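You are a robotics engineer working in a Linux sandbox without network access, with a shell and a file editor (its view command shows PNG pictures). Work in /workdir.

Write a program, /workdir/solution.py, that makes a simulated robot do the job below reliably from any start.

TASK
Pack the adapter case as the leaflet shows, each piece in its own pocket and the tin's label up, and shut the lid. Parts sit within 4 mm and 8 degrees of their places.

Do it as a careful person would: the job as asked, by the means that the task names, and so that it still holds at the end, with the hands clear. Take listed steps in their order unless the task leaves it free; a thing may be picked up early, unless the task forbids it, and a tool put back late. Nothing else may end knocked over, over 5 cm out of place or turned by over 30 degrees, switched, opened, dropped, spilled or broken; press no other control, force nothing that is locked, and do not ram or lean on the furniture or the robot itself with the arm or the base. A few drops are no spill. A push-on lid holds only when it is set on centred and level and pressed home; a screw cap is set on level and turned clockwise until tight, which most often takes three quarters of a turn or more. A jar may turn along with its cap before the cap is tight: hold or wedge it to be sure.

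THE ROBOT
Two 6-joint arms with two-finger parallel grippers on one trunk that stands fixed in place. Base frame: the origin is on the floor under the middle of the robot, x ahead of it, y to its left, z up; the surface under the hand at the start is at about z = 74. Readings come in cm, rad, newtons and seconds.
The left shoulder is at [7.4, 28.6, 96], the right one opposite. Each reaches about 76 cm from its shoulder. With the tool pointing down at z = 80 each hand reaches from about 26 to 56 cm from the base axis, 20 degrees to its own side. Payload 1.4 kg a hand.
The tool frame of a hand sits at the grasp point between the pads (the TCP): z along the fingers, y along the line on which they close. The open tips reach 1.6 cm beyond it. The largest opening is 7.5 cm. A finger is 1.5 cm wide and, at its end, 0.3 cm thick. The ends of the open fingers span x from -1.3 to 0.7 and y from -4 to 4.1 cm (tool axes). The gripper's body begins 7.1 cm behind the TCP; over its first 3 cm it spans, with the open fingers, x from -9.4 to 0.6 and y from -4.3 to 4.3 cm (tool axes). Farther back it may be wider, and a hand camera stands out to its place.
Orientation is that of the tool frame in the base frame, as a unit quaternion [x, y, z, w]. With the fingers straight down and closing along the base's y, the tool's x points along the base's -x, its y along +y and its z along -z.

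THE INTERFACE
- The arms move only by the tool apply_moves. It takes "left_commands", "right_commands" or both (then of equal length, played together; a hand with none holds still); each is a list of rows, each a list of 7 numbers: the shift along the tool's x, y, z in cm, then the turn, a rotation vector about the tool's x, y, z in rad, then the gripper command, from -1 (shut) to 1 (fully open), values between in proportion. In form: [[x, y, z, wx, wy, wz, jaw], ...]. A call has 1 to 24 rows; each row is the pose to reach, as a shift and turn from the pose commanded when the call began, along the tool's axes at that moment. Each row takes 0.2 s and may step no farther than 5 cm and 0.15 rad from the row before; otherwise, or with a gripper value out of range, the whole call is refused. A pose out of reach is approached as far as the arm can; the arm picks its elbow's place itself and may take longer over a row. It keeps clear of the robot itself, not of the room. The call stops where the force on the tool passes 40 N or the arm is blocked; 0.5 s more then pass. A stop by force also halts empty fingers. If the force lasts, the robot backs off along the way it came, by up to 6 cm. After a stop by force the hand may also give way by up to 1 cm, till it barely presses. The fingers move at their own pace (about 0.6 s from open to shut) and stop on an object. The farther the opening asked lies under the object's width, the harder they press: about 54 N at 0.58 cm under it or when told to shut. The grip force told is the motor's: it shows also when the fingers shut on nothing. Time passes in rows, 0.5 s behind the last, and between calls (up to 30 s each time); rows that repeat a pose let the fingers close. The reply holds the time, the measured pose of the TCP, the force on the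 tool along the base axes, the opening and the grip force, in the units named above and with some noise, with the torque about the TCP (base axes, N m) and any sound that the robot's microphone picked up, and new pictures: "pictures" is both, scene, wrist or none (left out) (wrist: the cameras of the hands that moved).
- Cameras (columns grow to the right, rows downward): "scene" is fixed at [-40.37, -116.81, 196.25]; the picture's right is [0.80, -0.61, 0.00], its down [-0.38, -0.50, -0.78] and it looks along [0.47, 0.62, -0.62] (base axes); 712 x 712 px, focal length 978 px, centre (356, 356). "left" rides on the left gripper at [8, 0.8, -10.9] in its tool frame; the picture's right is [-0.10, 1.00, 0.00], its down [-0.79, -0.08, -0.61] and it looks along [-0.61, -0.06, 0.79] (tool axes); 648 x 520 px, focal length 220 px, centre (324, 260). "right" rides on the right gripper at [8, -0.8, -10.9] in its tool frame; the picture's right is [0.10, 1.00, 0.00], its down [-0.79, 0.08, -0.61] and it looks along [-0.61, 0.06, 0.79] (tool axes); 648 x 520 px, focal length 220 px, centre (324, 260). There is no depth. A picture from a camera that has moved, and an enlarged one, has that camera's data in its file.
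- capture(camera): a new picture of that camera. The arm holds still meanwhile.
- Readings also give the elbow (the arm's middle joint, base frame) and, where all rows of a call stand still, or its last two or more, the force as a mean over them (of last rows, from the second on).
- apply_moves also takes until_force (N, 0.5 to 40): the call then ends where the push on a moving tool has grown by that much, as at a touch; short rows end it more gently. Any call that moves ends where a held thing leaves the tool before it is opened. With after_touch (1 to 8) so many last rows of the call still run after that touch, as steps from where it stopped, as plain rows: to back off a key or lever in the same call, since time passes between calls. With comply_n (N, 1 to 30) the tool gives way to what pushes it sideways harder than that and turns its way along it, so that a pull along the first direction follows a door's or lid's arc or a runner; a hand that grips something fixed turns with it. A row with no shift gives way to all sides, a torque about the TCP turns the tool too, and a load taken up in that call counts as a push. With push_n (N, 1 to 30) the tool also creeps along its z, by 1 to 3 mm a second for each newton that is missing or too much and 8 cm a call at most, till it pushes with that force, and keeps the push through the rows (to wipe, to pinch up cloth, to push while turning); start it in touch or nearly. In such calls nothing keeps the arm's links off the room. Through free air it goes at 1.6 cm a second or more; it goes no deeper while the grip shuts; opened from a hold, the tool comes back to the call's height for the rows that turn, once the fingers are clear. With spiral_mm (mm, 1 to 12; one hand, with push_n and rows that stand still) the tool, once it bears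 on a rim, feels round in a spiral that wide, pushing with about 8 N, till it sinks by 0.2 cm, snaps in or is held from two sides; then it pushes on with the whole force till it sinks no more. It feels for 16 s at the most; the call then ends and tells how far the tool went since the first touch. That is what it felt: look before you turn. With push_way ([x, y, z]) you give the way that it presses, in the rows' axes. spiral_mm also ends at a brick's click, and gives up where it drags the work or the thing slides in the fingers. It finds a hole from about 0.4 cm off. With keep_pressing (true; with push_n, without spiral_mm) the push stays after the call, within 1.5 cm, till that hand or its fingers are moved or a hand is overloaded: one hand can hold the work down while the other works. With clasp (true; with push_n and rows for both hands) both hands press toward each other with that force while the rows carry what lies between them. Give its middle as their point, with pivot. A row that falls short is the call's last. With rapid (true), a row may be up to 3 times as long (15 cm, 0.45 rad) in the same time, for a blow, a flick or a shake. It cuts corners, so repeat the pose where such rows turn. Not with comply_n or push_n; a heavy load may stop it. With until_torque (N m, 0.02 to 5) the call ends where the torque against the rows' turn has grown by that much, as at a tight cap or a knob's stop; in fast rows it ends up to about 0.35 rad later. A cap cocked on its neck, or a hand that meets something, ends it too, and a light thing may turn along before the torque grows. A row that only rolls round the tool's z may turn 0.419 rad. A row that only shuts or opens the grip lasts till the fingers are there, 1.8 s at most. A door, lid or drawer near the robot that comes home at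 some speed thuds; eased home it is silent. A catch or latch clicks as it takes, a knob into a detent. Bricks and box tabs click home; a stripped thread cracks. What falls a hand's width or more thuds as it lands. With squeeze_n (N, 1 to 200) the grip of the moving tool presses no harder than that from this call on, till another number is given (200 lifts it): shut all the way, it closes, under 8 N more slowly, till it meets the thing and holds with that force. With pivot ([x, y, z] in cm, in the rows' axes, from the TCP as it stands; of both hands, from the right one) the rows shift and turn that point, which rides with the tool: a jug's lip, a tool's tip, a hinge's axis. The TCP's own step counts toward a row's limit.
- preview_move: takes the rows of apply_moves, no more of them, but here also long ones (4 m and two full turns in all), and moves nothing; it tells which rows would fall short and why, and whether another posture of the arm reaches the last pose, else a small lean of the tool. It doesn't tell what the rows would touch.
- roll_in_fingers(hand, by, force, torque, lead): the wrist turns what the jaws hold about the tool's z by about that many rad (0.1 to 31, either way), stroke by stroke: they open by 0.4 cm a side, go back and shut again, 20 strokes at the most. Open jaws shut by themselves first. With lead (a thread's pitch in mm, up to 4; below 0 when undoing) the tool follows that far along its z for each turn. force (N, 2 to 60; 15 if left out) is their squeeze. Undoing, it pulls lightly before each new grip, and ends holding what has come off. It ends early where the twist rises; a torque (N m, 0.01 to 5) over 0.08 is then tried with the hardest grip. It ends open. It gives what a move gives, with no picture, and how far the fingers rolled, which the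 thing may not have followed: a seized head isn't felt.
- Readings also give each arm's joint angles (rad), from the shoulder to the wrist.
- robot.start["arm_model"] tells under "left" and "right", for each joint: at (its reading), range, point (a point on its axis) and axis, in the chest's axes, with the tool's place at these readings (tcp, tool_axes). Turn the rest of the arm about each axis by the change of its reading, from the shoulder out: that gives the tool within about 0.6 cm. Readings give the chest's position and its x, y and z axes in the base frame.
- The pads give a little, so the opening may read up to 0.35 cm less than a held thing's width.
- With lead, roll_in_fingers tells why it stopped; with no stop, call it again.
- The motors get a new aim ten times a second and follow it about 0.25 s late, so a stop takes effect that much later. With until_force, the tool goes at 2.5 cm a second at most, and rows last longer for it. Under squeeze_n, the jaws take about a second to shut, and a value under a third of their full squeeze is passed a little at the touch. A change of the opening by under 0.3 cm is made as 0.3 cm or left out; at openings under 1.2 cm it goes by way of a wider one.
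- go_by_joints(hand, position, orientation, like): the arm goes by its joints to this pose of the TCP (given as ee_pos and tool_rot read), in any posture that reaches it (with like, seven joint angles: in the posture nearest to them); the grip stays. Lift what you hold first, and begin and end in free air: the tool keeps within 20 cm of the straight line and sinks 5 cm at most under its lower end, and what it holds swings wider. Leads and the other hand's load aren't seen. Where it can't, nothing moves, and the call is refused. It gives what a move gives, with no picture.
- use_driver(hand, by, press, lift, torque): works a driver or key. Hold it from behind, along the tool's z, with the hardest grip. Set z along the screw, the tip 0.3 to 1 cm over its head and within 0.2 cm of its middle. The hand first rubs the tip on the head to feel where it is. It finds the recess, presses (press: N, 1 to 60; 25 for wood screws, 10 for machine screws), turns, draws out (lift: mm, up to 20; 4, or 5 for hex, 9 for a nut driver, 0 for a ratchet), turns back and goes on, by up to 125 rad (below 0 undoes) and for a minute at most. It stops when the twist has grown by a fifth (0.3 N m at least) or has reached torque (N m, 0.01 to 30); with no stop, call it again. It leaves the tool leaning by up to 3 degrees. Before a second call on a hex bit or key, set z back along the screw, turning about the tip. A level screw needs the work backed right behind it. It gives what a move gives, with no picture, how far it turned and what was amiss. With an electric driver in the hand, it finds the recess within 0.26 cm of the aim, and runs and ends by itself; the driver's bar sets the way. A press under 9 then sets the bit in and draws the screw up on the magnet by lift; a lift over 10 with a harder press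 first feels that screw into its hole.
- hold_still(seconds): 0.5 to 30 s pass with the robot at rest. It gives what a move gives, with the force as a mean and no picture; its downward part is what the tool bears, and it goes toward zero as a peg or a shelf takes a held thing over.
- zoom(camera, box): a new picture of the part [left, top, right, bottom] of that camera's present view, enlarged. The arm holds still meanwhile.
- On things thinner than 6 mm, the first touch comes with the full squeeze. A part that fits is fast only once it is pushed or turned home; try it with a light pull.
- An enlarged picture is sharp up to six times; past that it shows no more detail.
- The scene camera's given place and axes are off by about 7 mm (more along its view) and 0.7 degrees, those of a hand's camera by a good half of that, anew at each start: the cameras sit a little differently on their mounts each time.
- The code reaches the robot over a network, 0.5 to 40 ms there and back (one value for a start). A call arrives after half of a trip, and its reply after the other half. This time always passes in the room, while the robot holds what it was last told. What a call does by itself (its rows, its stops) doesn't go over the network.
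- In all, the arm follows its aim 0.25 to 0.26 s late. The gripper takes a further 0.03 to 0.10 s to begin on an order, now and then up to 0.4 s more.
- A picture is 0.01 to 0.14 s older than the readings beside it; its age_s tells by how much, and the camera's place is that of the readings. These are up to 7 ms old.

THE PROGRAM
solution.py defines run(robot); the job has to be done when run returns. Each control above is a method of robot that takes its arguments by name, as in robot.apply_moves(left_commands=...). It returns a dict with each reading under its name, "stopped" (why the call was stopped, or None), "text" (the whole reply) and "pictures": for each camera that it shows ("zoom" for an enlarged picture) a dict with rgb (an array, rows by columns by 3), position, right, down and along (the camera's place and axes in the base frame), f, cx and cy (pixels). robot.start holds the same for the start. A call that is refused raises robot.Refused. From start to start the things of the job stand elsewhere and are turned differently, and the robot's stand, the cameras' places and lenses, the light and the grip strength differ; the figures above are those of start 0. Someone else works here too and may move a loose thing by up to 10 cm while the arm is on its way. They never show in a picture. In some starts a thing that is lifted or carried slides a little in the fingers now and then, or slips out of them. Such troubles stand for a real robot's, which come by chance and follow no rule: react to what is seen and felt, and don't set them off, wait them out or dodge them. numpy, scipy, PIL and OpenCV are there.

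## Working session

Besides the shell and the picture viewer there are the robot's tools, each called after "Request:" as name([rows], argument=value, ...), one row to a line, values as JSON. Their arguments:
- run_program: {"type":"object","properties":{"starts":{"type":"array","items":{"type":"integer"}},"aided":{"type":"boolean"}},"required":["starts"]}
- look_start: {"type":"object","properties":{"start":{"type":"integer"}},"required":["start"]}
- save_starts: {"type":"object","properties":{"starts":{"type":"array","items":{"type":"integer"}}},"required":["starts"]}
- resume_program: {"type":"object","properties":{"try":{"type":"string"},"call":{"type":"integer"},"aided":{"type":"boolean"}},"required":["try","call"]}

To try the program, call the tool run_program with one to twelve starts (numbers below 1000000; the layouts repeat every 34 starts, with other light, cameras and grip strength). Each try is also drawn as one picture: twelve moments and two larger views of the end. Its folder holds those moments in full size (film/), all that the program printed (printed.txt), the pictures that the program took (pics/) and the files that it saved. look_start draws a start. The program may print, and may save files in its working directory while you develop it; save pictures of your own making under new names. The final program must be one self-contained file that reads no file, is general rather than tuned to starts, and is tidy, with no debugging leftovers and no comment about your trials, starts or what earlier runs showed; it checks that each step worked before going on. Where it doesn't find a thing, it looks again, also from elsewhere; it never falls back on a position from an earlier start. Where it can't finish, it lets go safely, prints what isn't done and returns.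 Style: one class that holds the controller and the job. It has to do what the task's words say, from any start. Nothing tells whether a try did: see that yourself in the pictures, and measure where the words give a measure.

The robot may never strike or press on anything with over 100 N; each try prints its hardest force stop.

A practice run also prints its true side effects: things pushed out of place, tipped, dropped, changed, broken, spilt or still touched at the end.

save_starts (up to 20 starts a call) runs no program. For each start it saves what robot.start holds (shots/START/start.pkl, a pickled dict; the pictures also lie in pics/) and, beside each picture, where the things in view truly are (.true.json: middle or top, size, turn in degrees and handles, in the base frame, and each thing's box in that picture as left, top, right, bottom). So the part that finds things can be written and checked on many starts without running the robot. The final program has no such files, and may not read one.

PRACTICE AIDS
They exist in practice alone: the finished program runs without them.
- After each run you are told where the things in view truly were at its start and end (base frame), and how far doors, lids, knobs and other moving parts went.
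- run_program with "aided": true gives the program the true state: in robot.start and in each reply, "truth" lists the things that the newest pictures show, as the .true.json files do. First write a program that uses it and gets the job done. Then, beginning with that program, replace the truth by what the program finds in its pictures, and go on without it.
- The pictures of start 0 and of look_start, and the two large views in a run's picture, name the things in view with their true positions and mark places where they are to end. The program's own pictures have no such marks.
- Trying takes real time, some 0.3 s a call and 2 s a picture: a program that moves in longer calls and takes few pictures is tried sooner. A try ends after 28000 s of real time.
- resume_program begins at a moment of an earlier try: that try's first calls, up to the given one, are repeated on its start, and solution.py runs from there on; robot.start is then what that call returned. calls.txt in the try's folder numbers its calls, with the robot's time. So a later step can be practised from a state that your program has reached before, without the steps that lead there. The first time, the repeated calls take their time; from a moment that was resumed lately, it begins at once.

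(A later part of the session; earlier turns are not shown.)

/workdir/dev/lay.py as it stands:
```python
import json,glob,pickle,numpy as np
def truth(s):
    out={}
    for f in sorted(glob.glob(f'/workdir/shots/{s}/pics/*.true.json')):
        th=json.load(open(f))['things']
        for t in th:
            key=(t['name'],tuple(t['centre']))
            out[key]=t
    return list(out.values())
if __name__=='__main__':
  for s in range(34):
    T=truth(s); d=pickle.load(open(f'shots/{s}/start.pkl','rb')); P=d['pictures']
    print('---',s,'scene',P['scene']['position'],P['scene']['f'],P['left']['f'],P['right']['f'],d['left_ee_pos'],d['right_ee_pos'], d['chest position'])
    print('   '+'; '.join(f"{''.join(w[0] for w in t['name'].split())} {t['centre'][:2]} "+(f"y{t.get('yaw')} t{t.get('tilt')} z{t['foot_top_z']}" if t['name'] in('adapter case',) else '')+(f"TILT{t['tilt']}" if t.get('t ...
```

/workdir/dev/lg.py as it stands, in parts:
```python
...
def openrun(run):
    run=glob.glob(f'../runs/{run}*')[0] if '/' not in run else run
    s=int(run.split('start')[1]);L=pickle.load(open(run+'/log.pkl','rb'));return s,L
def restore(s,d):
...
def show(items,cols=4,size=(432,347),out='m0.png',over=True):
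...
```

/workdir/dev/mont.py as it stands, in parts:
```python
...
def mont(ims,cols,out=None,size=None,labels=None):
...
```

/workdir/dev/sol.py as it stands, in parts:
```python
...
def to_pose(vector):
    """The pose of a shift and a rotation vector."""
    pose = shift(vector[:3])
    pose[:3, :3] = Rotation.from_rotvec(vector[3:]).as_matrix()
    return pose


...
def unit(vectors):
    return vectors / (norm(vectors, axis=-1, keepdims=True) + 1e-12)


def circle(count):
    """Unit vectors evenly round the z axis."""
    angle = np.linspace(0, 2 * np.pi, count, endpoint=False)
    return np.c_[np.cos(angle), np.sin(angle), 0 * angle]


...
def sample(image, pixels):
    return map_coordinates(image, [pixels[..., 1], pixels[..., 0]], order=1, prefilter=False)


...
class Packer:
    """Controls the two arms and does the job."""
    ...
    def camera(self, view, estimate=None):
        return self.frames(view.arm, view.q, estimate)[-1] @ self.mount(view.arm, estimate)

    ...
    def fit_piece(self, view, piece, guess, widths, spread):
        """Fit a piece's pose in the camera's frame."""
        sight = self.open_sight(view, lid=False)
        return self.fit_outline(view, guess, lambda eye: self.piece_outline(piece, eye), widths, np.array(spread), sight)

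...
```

```bash
cd /workdir/dev; cat off.py; cat hook_c2.py; cat mont.py; python - <<'E'
from lg import *
for r in ('014_start2','014_start18'):
    s,L=openrun(r)
    print(r,[(i,d['tag'][0],(d['piece'] or '')[:9]) for i,d in enumerate(L)])
E
```

```text
import pickle,cv2,glob,numpy as np,importlib,time
from types import SimpleNamespace as R
from lay import truth
from mont import mont
np.set_printoptions(precision=2,suppress=True,linewidth=170)
import sol
from sol import *
RUNS=sorted(glob.glob('../runs/01[12]_start*'))
def load(run):
    s=int(run.split('start')[1]);L=pickle.load(open(run+'/log.pkl','rb'))
    P=Packer(R(start=pickle.load(open(f'../shots/{s%34}/start.pkl','rb'))))
    V=[]
    for d in L:
        arm=P.arms[d['arm']=='right'];arm.mount=d['mount']
        raw=cv2.imdecode(d['png'],1);arm.q=d['q'];arm.opening=d['opening'];v=P.develop(arm,np.split(raw,raw.shape[1]//648,1),d['f'],d['centre']);v.raw=raw;v.d=d;V.append(v)
    return s,P,V
def tcase(s):
    c=[t for t in truth(s%34) if t['name']=='adapter case'][0];return shift(*c['centre'][:2],74)@turn(2,np.radians(c['yaw']))
def calib(P,V):
    for a in P.arms: P.sight_fingertips([v for v in V if v.arm is a and v.d['tag']=='survey'])
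    sp=[P.spot_case(v).score for v in V]
    for k in np.argsort(sp)[::-1]: P.sight_case(V[k])
TN=['large pilot ring','small pilot ring','large drive hub','small drive hub','red injector sleeve','yellow injector sleeve','purple injector sleeve','blue injector sleeve','brass adapter','brass adapter','seal tin']
def tpos(s,i): return [np.array(t['centre'][:2]) for t in truth(s%34) if t['name']==TN[i]]

    def run(self):
        self.survey()
        for piece in self.pieces:
            if piece.pose is None: continue
            grips=self.grips(piece)
            for gi in (0,7,11):
                opts=[(self.at_bench(a,piece,piece.pose,grips[gi:gi+1]),a) for a in self.arms]
                (m,t),arm=max(opts,key=lambda o:o[0][0][0]-0.02*norm(self.tool(o[1])[:3,3]-piece.pose[:3,3]))
                if np.isinf(m[0]): continue
                self.set_opening(arm,7.5)
                if not self.engage(arm,shift(0,0,2.5)@t[0]): continue
                v=self.look_at(arm,apply(piece.pose,[[0,0,piece.height/2]])[0],piece.radius+2.5,'pick',piece)
                self.sight_piece(v,piece,2.5)
                v=self.look_at(arm,apply(piece.pose,[[0,0,piece.height/2]])[0],1,'close',piece)
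                self.glide(arm,shift(0,0,3)@self.tool(arm))
        print('done')
import cv2,numpy as np
def mont(ims,cols,out=None,size=None,labels=None):
    if size is None: size=(ims[0].shape[1],ims[0].shape[0])
    L=[cv2.resize(i,size,interpolation=cv2.INTER_AREA if i.shape[1]>size[0] else cv2.INTER_CUBIC) for i in ims]
    if labels:
        for i,l in zip(L,labels): cv2.putText(i,str(l),(4,18),0,0.6,(0,0,0),3);cv2.putText(i,str(l),(4,18),0,0.6,(0,255,255),1)
    while len(L)%cols: L.append(np.zeros_like(L[0]))
    M=np.vstack([np.hstack(L[i:i+cols]) for i in range(0,len(L),cols)])
    if out: cv2.imwrite(out,M)
    return M
014_start2 [(0, 'w', ''), (1, 'w', ''), (2, 'w', ''), (3, 'w', ''), (4, 'w', ''), (5, 'w', ''), (6, 'w', ''), (7, 'w', ''), (8, 'w', ''), (9, 'w', ''), (10, 'p', 'large rin'), (11, 'c', 'large rin'), (12, 'p', 'large rin'), (13, 'c', 'large rin'), (14, 'p', 'large rin'), (15, 'c', 'large rin'), (16, 'p', 'small rin'), (17, 'c', 'small rin'), (18, 'p', 'small rin'), (19, 'c', 'small rin'), (20, 'p', 'large hub'), (21, 'c', 'large hub'), (22, 'p', 'large hub'), (23, 'c', 'large hub'), (24, 'p', 'large hub'), (25, 'c', 'large hub'), (26, 'p', 'small hub'), (27, 'c', 'small hub'), (28, 'p', 'small hub'), (29, 'c', 'small hub'), (30, 'p', 'small hub'), (31, 'c', 'small hub'), (32, 'p', 'red sleev'), (33, 'c', 'red sleev'), (34, 'p', 'red sleev'), (35, 'c', 'red sleev'), (36, 'p', 'red sleev'), (37, 'c', 'red sleev'), (38, 'p', 'yellow sl'), (39, 'c', 'yellow sl'), (40, 'p', 'yellow sl'), (41, 'c', 'yellow sl'), (42, 'p', 'purple sl'), (43, 'c', 'purple sl'), (44, 'p', 'purple sl'), (45, 'c', 'purple sl'), (46, 'p', 'purple sl'), (47, 'c', 'purple sl'), (48, 'p', 'blue slee'), (49, 'c', 'blue slee'), (50, 'p', 'blue slee'), (51, 'c', 'blue slee'), (52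, 'p', 'blue slee'), (53, 'c', 'blue slee'), (54, 'p', 'first ada'), (55, 'c', 'first ada'), (56, 'p', 'first ada'), (57, 'c', 'first ada'), (58, 'p', 'first ada'), (59, 'c', 'first ada'), (60, 'p', 'second ad'), (61, 'c', 'second ad'), (62, 'p', 'tin'), (63, 'c', 'tin'), (64, 'p', 'tin'), (65, 'c', 'tin'), (66, 'p', 'tin'), (67, 'c', 'tin')]
014_start18 [(0, 'w', ''), (1, 'w', ''), (2, 'w', ''), (3, 'w', ''), (4, 'w', ''), (5, 'w', ''), (6, 'w', ''), (7, 'w', ''), (8, 'p', 'large rin'), (9, 'c', 'large rin'), (10, 'p', 'large rin'), (11, 'c', 'large rin'), (12, 'p', 'large rin'), (13, 'c', 'large rin'), (14, 'p', 'large hub'), (15, 'c', 'large hub'), (16, 'p', 'large hub'), (17, 'c', 'large hub'), (18, 'p', 'large hub'), (19, 'c', 'large hub'), (20, 'p', 'small hub'), (21, 'c', 'small hub'), (22, 'p', 'small hub'), (23, 'c', 'small hub'), (24, 'p', 'small hub'), (25, 'c', 'small hub'), (26, 'p', 'red sleev'), (27, 'c', 'red sleev'), (28, 'p', 'red sleev'), (29, 'c', 'red sleev'), (30, 'p', 'red sleev'), (31, 'c', 'red sleev'), (32, 'p', 'yellow sl'), (33, 'c', 'yellow sl'), (34, 'p', 'yellow sl'), (35, 'c', 'yellow sl'), (36, 'p', 'yellow sl'), (37, 'c', 'yellow sl'), (38, 'p', 'purple sl'), (39, 'c', 'purple sl'), (40, 'p', 'purple sl'), (41, 'c', 'purple sl'), (42, 'p', 'purple sl'), (43, 'c', 'purple sl'), (44, 'p', 'blue slee'), (45, 'c', 'blue slee'), (46, 'p', 'blue slee'), (47, 'c', 'blue slee'), (48, 'p', 'blue slee'), (49, 'c', 'blue slee'), (50, 'p', 'second ad'), (51, 'c', 'second ad'), (52, 'p', 'second ad'), (53, 'c', 'second ad'), (54, 'p', 'second ad'), (55, 'c', 'second ad'), (56, 'p', 'tin'), (57, 'c', 'tin'), (58, 'p', 'tin'), (59, 'c', 'tin'), (60, 'p', 'tin'), (61, 'c', 'tin')]
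```

```bash
cd /workdir/dev; python lg.py -n -b 014_start2 10,12,14,11,13,15,16,18,19
```

```text
(no output)
```

View /workdir/dev/m0.png

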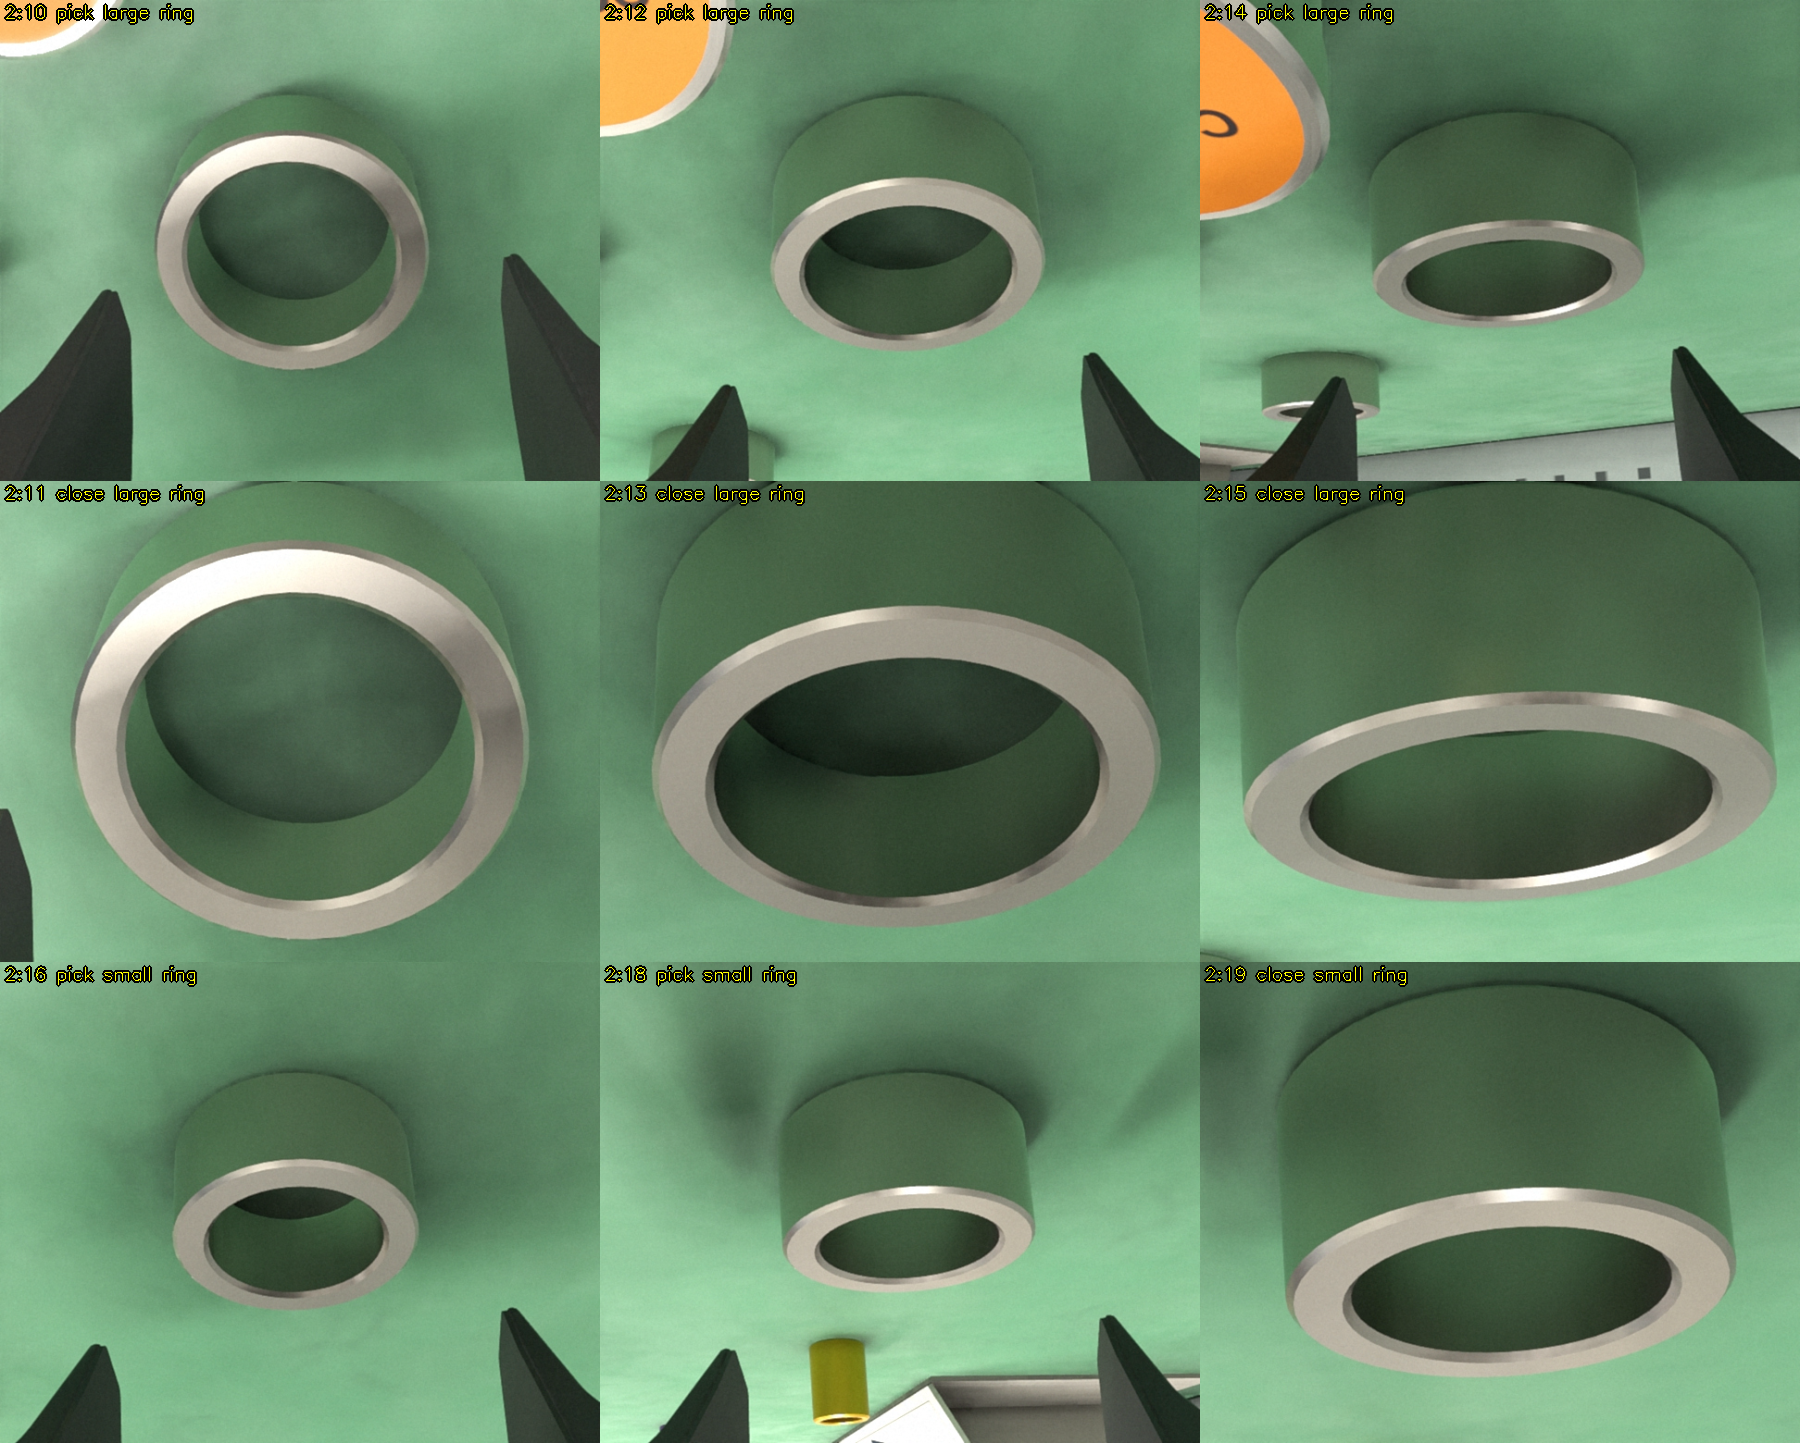

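```bash
cd /workdir/dev; python - <<'E'
from lg import *
show([('014_start2',[21,23,27,29,33,39,43,45,49,55,57,61,63,65]),('014_start18',[51,53])],cols=4,size=(450,361),over=False)
E
```

```text
(no output)
```

View /workdir/dev/m0.png

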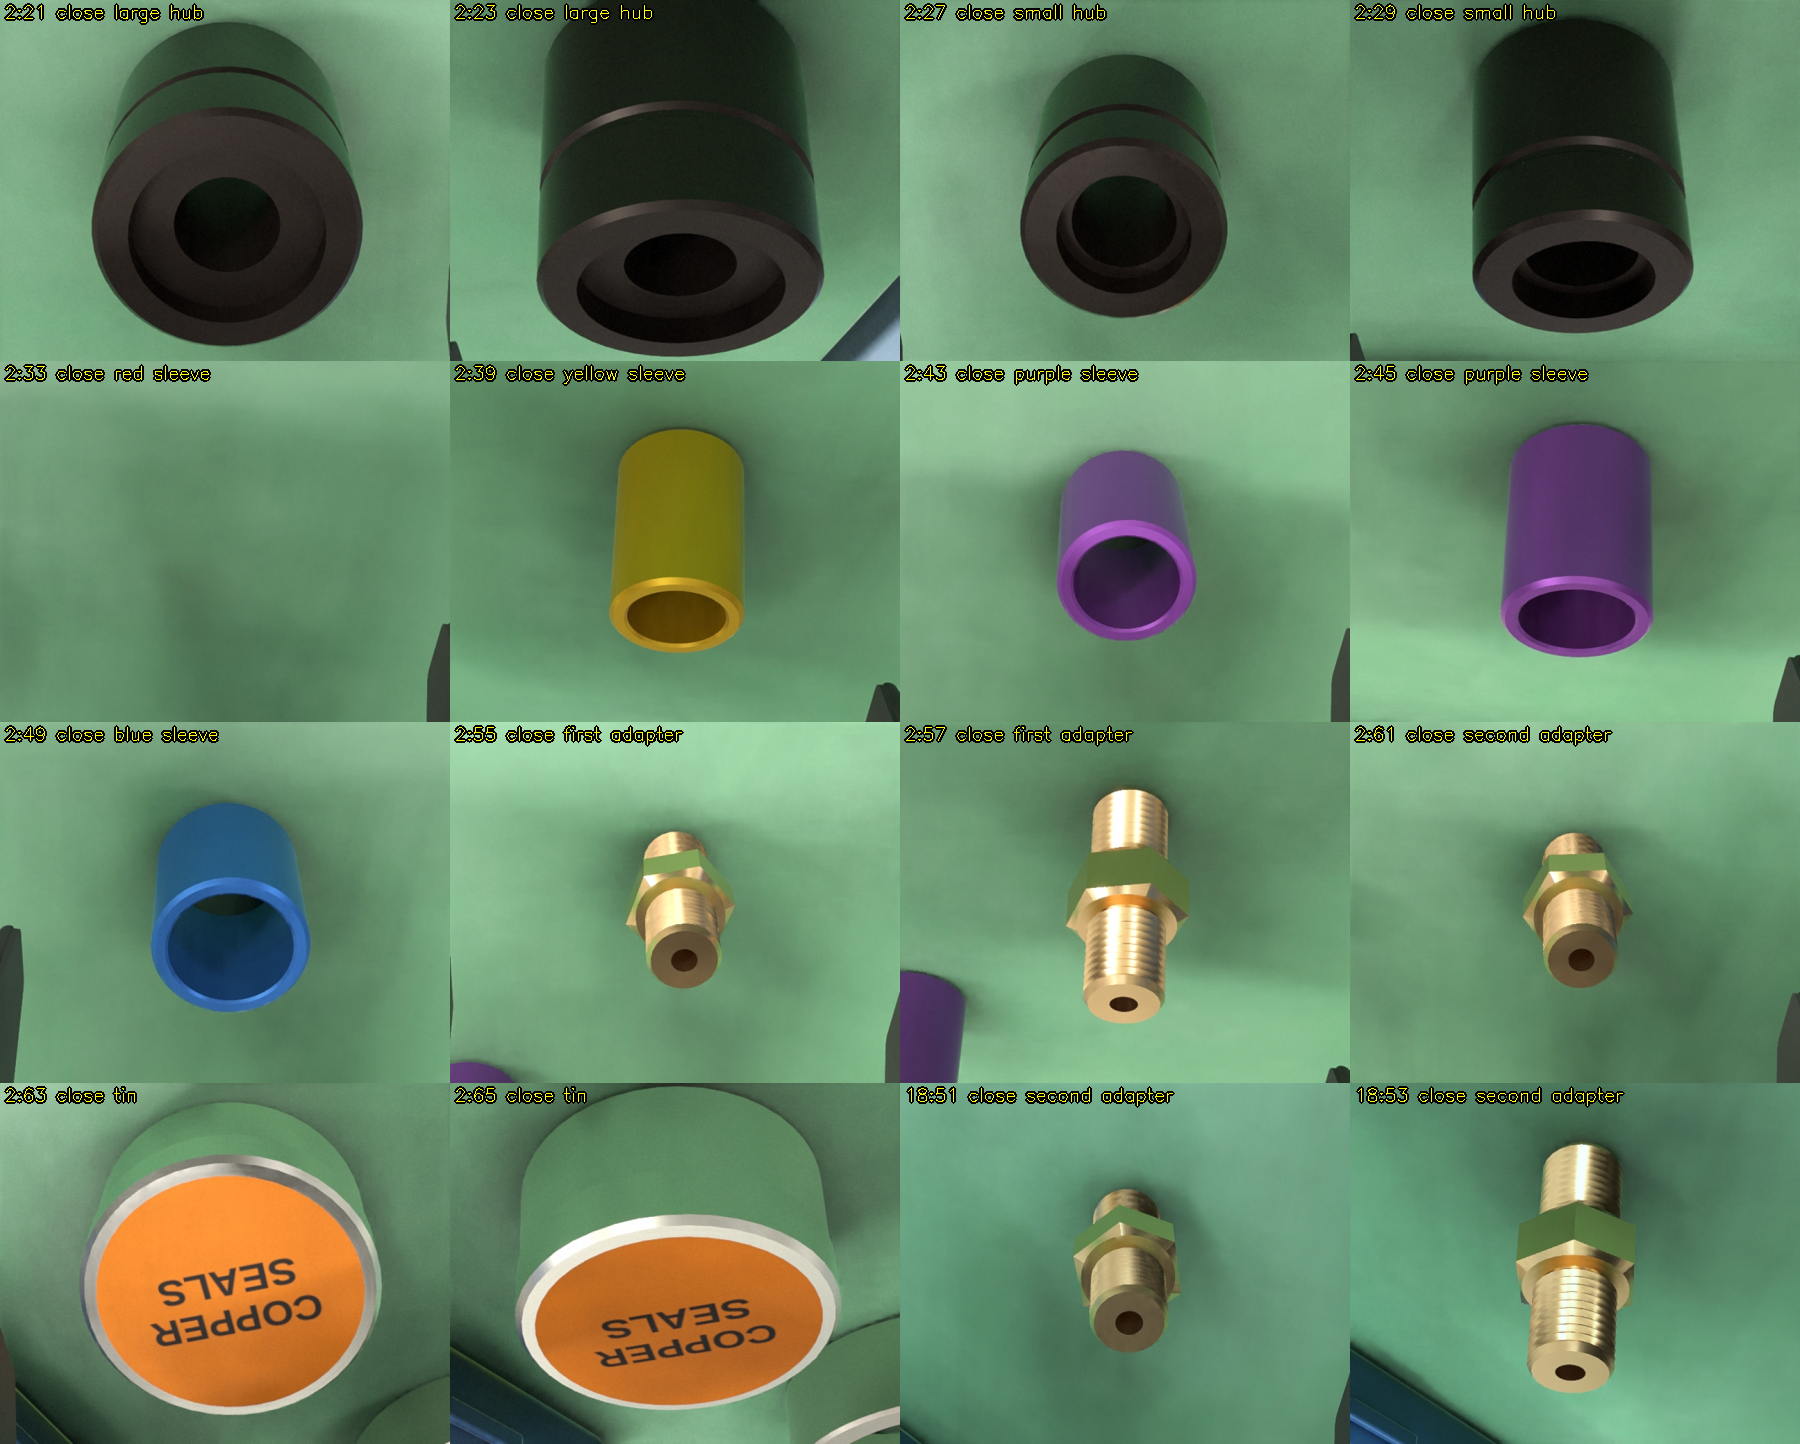

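```bash
cd /workdir/dev; cat > p1.py <<'E'
from lg import *
def views(name):
    out=[]
    for r in ('014_start2','014_start18'):
        s,L=openrun(r)
        for i,d in enumerate(L):
            if d['tag']=='close' and name in d['piece']:
                P,v,p=restore(s,d)
                if v.maps[p.colour].mean()<0.005: continue
                v.rgb=cv2.GaussianBlur(v.raw.astype(np.float32)/255,(0,0),0.8)
                f=P.fit_piece(v,p,inv(P.camera(v))@p.pose,(0.6,0.4,0.2,0.1),(1,1,1,0.01,0.01,1e-4))
                v.pose=f.pose;v.P=P;v.p=p;v.id=f'{s}:{i}';v.kin=inv(P.camera(v))@p.pose;out.append(v)
    return out
def inside(poly,rz):
    r,z=rz[...,0:1],rz[...,1:2];a=poly;b=np.roll(poly,-1,0)
    c=((a[:,1]>z)!=(b[:,1]>z))&(r<(b[:,0]-a[:,0])*(z-a[:,1])/(b[:,1]-a[:,1]+1e-12)+a[:,0])
    return c.sum(-1)%2==1
def visible(poly,pts,eye):
    t=np.r_[0.02,0.05,np.arange(0.1,6,0.1)]
    q=pts[:,None]+unit(eye-pts)[:,None]*t[:,None]
    return ~inside(poly,np.stack([np.hypot(q[...,0],q[...,1]),q[...,2]],-1)).any(1)
def model(prof,par,eye,vis=None):
    poly,use,sides=prof(*par);poly=np.array(poly,float);o=circle(72);pts=[];tan=[]
    for k in use: pts.append(o*poly[k,0]+[0,0,poly[k,1]]);tan.append(np.cross([0,0,1],o))
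    for r,z0,z1 in sides:
        for sd in(-1,1):
            an=np.arctan2(eye[1],eye[0])+sd*np.arccos(min(r/norm(eye[:2]),1));n=np.array([np.cos(an),np.sin(an),0])
            pts.append(n*r+np.outer(np.linspace(z0,z1,14),[0,0,1]));tan.append(np.tile([0,0,1.],(14,1)))
    pts=np.vstack(pts);tan=np.vstack(tan)
    if vis is None: vis=visible(poly,pts,eye)
    return pts[vis],tan[vis],vis
def fitall(V,prof,par,widths=(0.12,0.08,0.06,0.04,0.04,0.03,0.03),free=True):
    par=np.array(par,float);pr=Packer.project
    for wi,w in enumerate(widths):
        obs=[]
        for v in V:
            eye=inv(v.pose)[:3,3];pts,tan,vis=model(prof,par,eye);px=pr(v,v.pose,pts);n=unit(pr(v,v.pose,pts+0.01*tan)-px)[:,::-1]*[1,-1]
            ac=np.linspace(-1,1,25)*w*v.f/13;pb=px[:,None]+ac[:,None]*n[:,None]
            g=norm(np.stack([sample(v.rgb[...,c],pb+n[:,None])-sample(v.rgb[...,c],pb-n[:,None]) for c in range(3)],-1),axis=-1)
            b=(g*(1-0.3*np.linspace(-1,1,25)**2)).argmax(1);ok=(b>0)&(b<24)&(g.max(1)>0.015)&(px>3).all(1)&(px<[644,516]).all(1);b=b.clip(1,23);i=np.arange(len(b))
            off=ac[b]+np.clip((g[i,b-1]-g[i,b+1])/(g[i,b-1]-2*g[i,b]+g[i,b+1]-1e-9)/2,-1,1)*(ac[1]-ac[0])
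            obs.append((vis,eye,px+off[:,None]*n,n,ok*np.minimum(g.max(1)/0.06,1)))
        def res(x):
            p=par+x[:len(par)]*(free and wi>0);out=[x[:len(par)]*3]
            for k,(v,(vis,eye,goal,n,wt)) in enumerate(zip(V,obs)):
                st=x[len(par)+5*k:][:5];ps=v.pose@to_pose(np.r_[st,0]);pts=model(prof,p,eye,vis)[0]
                out.append(((pr(v,ps,pts)-goal)*n).sum(1)*wt)
            return np.concatenate(out)
        r=least_squares(res,np.zeros(len(par)+5*len(V)),loss='cauchy',f_scale=max(w*25,0.7),max_nfev=8)
        par=par+r.x[:len(par)]*(free and wi>0)
        for k,v in enumerate(V): v.pose=v.pose@to_pose(np.r_[r.x[len(par)+5*k:][:5],0])
    print(np.round(par,3).tolist(),'med',np.median(abs(r.fun[r.fun!=0])).round(2))
    print('  tilt vs kin',[round(np.degrees(np.arccos(v.pose[:3,2]@v.kin[:3,2])),1) for v in V],' z',[round((v.P.camera(v)@v.pose)[2,3]-74,2) for v in V])
    ims=[]
    for v in V:
        im=v.raw[...,::-1].copy()
        for u in pr(v,v.pose,model(prof,par,inv(v.pose)[:3,3])[0]): cv2.circle(im,tuple(np.round(u).astype(int)),1,(0,0,255),-1)
        ims.append(im)
    return ims
def ring(R,H): return lambda b,c,cz,ci,ciz,cb:([(b,0),(R-cb,0),(R,cb),(R,H-cz),(R-c,H),(b+ci,H),(b,H-ciz),(b,cb)],[2,3,4,5,6,7],[(R,.3,H-.3)])
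def hub(R,H): return lambda c,cz,b,d,h,g0,g1,cb:([(h,0),(R-cb,0),(R,cb),(R,g0),(R-.1,g0+.1),(R,g1),(R,H-cz),(R-c,H),(b,H),(b,H-d),(h,H-d)],[2,3,6,7,8,9,10],[(R,.3,H-.3)])
if __name__=='__main__':
    ims=[]
    ims+=fitall(views('large ring'),ring(3,2.2),(2.3,.1,.1,.1,.1,.1))[:2]
    ims+=fitall(views('small ring'),ring(2.5,2.2),(1.8,.1,.1,.1,.1,.1))[:1]
    ims+=fitall(views('large hub'),hub(2.25,4.2),(.15,.15,1.65,.6,.9,2.5,2.7,.15))[:2]
    ims+=fitall(views('small hub'),hub(1.75,3.8),(.15,.15,1.15,.6,.9,2.25,2.45,.15))[:2]
    for n,R_ in(('yellow',1.15),('purple',1.3),('blue',1.45)): ims+=fitall(views(n),ring(R_,3.2),(R_-.3,.1,.1,.05,.05,.1))[:n!='yellow']
    mont(ims,3,'m0.png',(648,520))
E
time python p1.py
```

```text
[2.297, 0.079, 0.087, 0.098, 0.108, 0.073] med 0.21
  tilt vs kin [np.float64(0.2), np.float64(0.2), np.float64(0.3), np.float64(0.3), np.float64(0.4), np.float64(0.1)]  z [np.float64(-0.13), np.float64(-0.26), np.float64(-0.33), np.float64(-0.06), np.float64(-0.06), np.float64(-0.1)]
[1.793, 0.081, 0.088, 0.099, 0.105, 0.081] med 0.33
  tilt vs kin [np.float64(0.2), np.float64(1.6)]  z [np.float64(-0.15), np.float64(-0.32)]
[0.095, 0.11, 1.641, 0.504, 0.902, 2.534, 2.7, 0.043] med 0.23
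  tilt vs kin [np.float64(0.3), np.float64(0.5), np.float64(0.2), np.float64(0.3), np.float64(0.3), np.float64(1.7)]  z [np.float64(-0.19), np.float64(-0.2), np.float64(-0.22), np.float64(-0.12), np.float64(-0.07), np.float64(-0.16)]
[0.095, 0.11, 1.138, 0.503, 0.904, 2.371, 2.45, 0.042] med 0.19
  tilt vs kin [np.float64(0.6), np.float64(0.8), np.float64(0.9), np.float64(0.4), np.float64(0.1), np.float64(0.4)]  z [np.float64(-0.2), np.float64(-0.19), np.float64(-0.17), np.float64(-0.27), np.float64(-0.18), np.float64(-0.17)]
[0.848, 0.102, 0.059, -0.002, 0.006, 0.112] med 0.35
  tilt vs kin [np.float64(0.6), np.float64(1.1), np.float64(0.9), np.float64(0.6), np.float64(0.9)]  z [np.float64(-0.1), np.float64(-0.07), np.float64(0.09), np.float64(0.12), np.float64(0.04)]
[0.999, -0.005, 0.06, 0.001, -0.002, 0.101] med 0.36
  tilt vs kin [np.float64(1.0), np.float64(0.9), np.float64(1.5), np.float64(0.7), np.float64(0.8), np.float64(1.4)]  z [np.float64(-0.32), np.float64(-0.26), np.float64(-0.23), np.float64(-0.19), np.float64(-0.1), np.float64(-0.04)]
[1.145, 0.101, 0.051, -0.001, 0.005, 0.109] med 0.35
  tilt vs kin [np.float64(1.1), np.float64(1.1), np.float64(2.4), np.float64(0.2), np.float64(0.3), np.float64(0.8)]  z [np.float64(-0.19), np.float64(-0.2), np.float64(-0.34), np.float64(-0.02), np.float64(0.03), np.float64(0.03)]
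real	0m46.760s
user	1m11.042s
sys	0m0.340s
```

View /workdir/dev/m0.png

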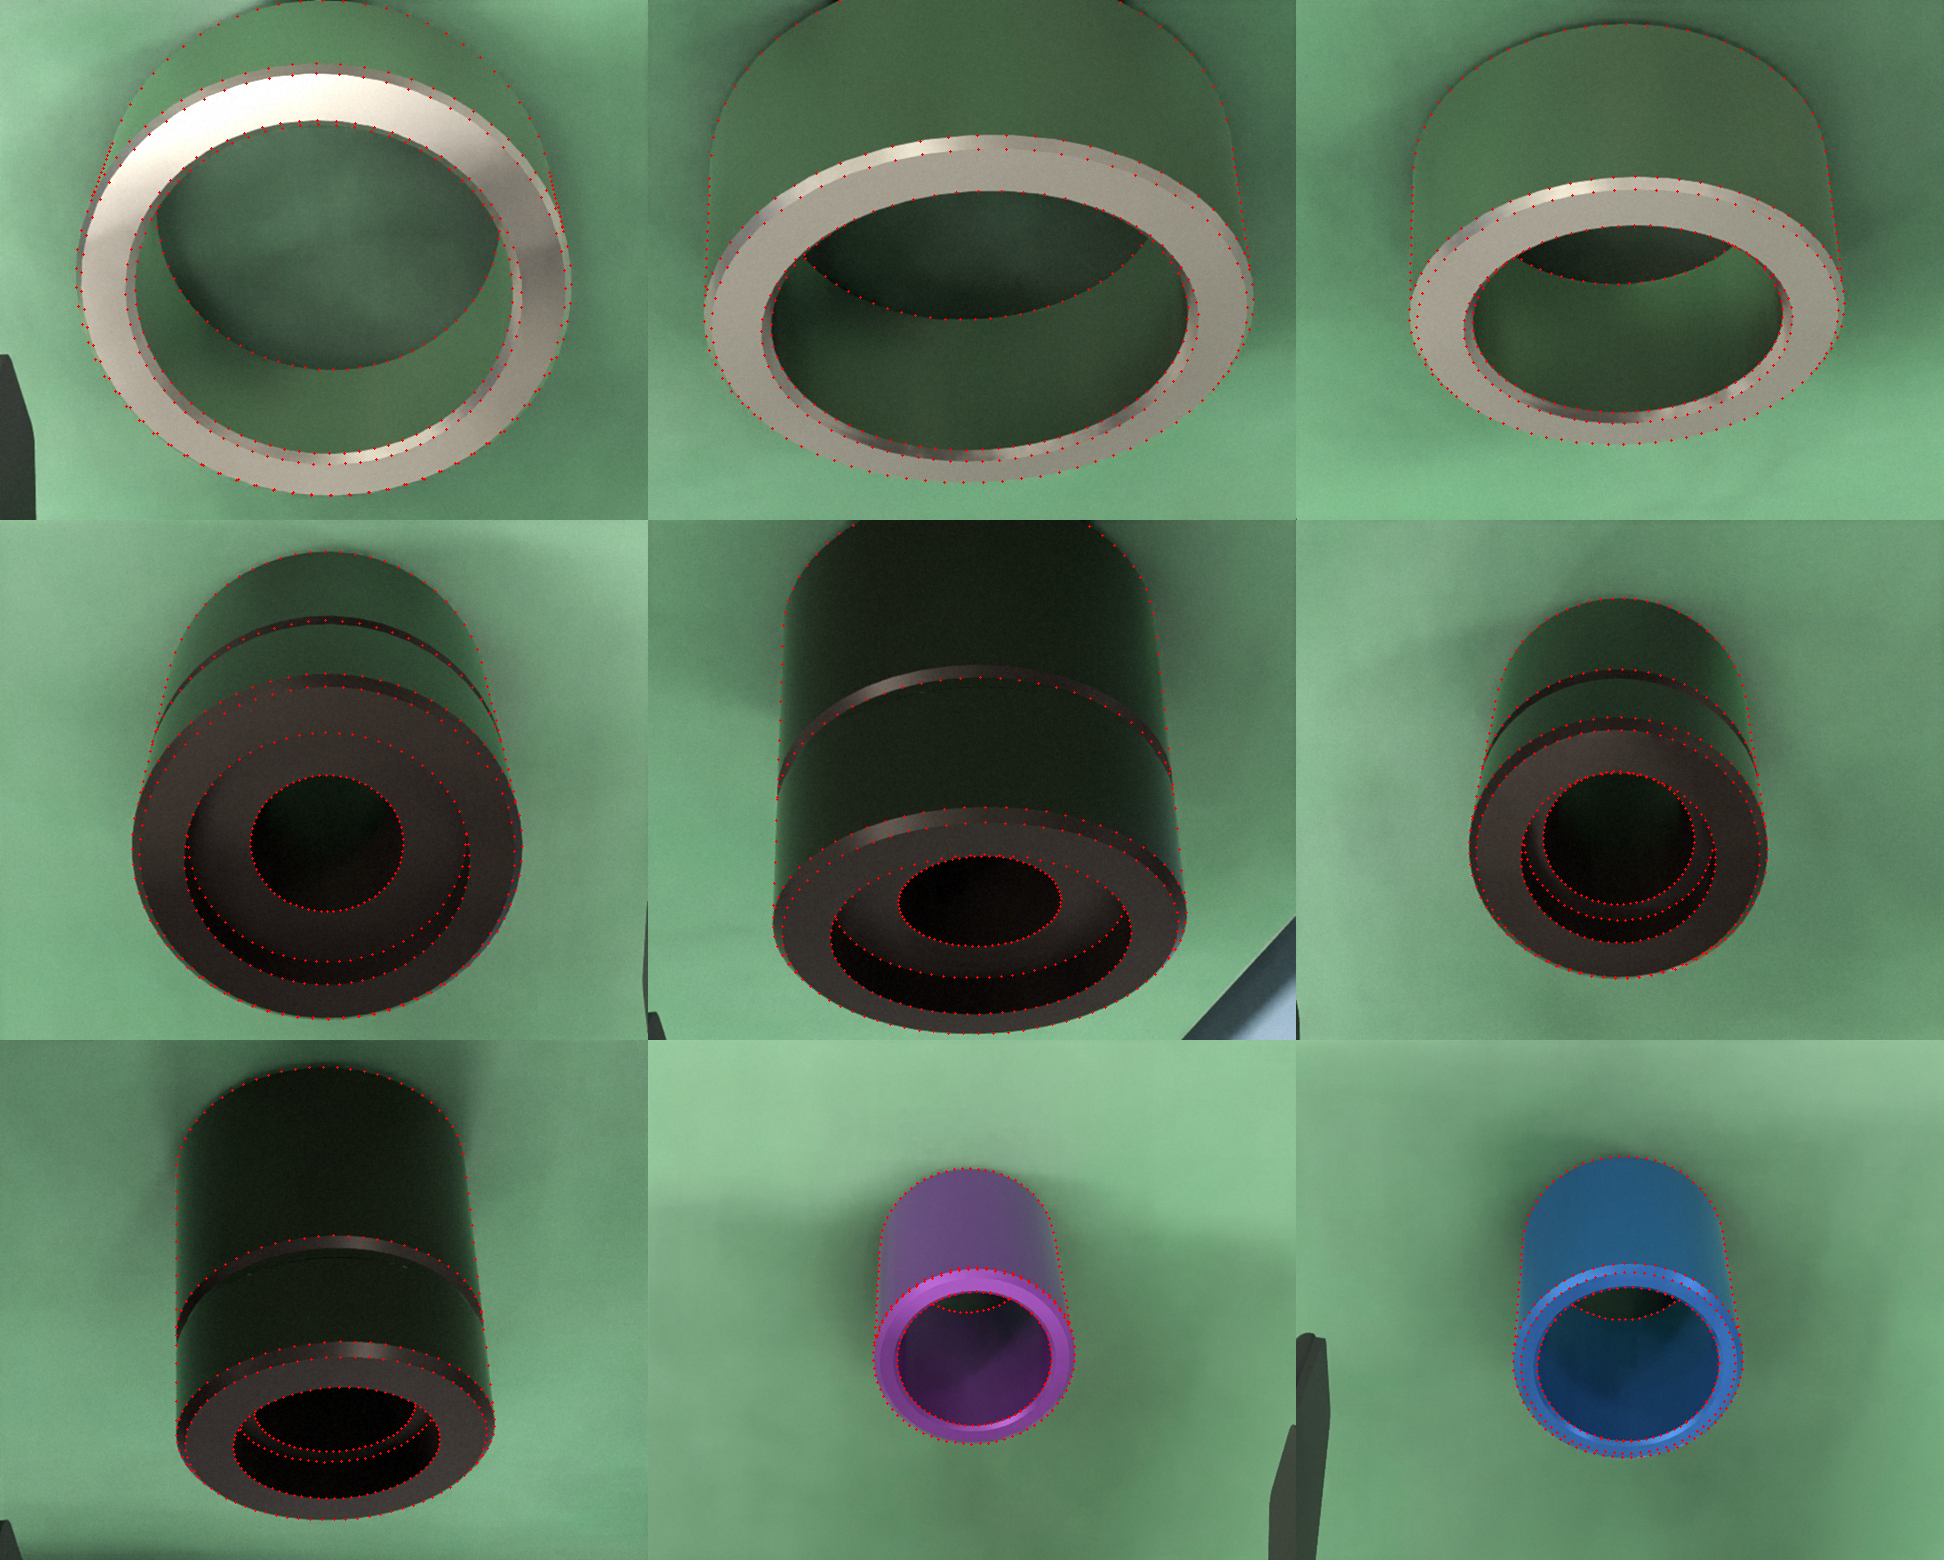

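```bash
cd /workdir/dev; cat > p2.py <<'E'
from p1 import *
ims=[]
def sleeve(R,H): return lambda b,c,cz,cb:([(b,0),(R-cb,0),(R,cb),(R,H-cz),(R-c,H),(b,H)],[2,3,4,5],[(R,.3,H-.3)])
for n,R_ in(('yellow',1.15),('purple',1.3),('blue',1.45)): ims+=fitall(views(n),sleeve(R_,3.2),(R_-.3,.06,.06,.06),widths=(0.1,0.06,0.04,0.03,0.025,0.02,0.02))[1:2]
brass=lambda c,cz,h,cb,r:([(h,0),(.685-cb,0),(.685,cb),(.685,1.6),(1.05,1.6),(1.05,2.55),(.685,2.55),(.685,4.2-cz),(.685-c,4.2),(h,4.2)],[2,7,8,9],[(r,.3,1.3),(r,2.9,3.9)])
ims+=fitall(views('adapter'),brass,(.13,.13,.22,.13,.685))[:3]
tin=lambda l,c,cz,rb,cb:([(0,0),(rb-cb,0),(rb,cb),(rb,1.7),(2.6,1.7),(2.6,2.6-cz),(2.6-c,2.6),(l,2.6),(0,2.6)],[2,5,6,7],[(2.6,1.8,2.4)])
ims+=fitall(views('tin'),tin,(2.3,.12,.12,2.55,.1))[:3]
ims=[i[100:420,164:484] for i in ims[:6]]+ims[6:]
mont(ims,3,'m0.png',(600,520))
E
time python p2.py 2>&1 | sed 's/np.float64//g'
```

```text
[0.849, 0.001, 0.058, 0.105] med 0.34
  tilt vs kin [(0.5), (1.0), (0.9), (0.6), (0.8)]  z [(-0.13), (-0.09), (0.04), (0.1), (0.03)]
[0.999, -0.003, 0.059, 0.103] med 0.37
  tilt vs kin [(1.0), (0.9), (1.5), (0.7), (0.8), (1.2)]  z [(-0.32), (-0.26), (-0.22), (-0.19), (-0.1), (-0.04)]
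[1.148, -0.002, 0.052, 0.106] med 0.34
  tilt vs kin [(1.0), (1.1), (2.2), (0.3), (0.3), (0.6)]  z [(-0.24), (-0.22), (-0.35), (-0.07), (0.01), (0.02)]
[0.076, 0.134, 0.236, 0.199, 0.685] med 0.17
  tilt vs kin [(1.1), (0.5), (0.8), (0.9), (0.5), (0.7), (0.5)]  z [(0.03), (0.03), (-0.11), (0.06), (0.39), (0.38), (0.31)]
[2.297, 0.097, 0.124, 2.55, 0.075] med 0.31
  tilt vs kin [(0.4), (0.2), (0.3), (0.5), (0.5), (0.6)]  z [(-0.08), (-0.2), (-0.25), (0.02), (-0.01), (0.02)]
real	0m20.291s
user	0m32.936s
sys	0m0.339s
```

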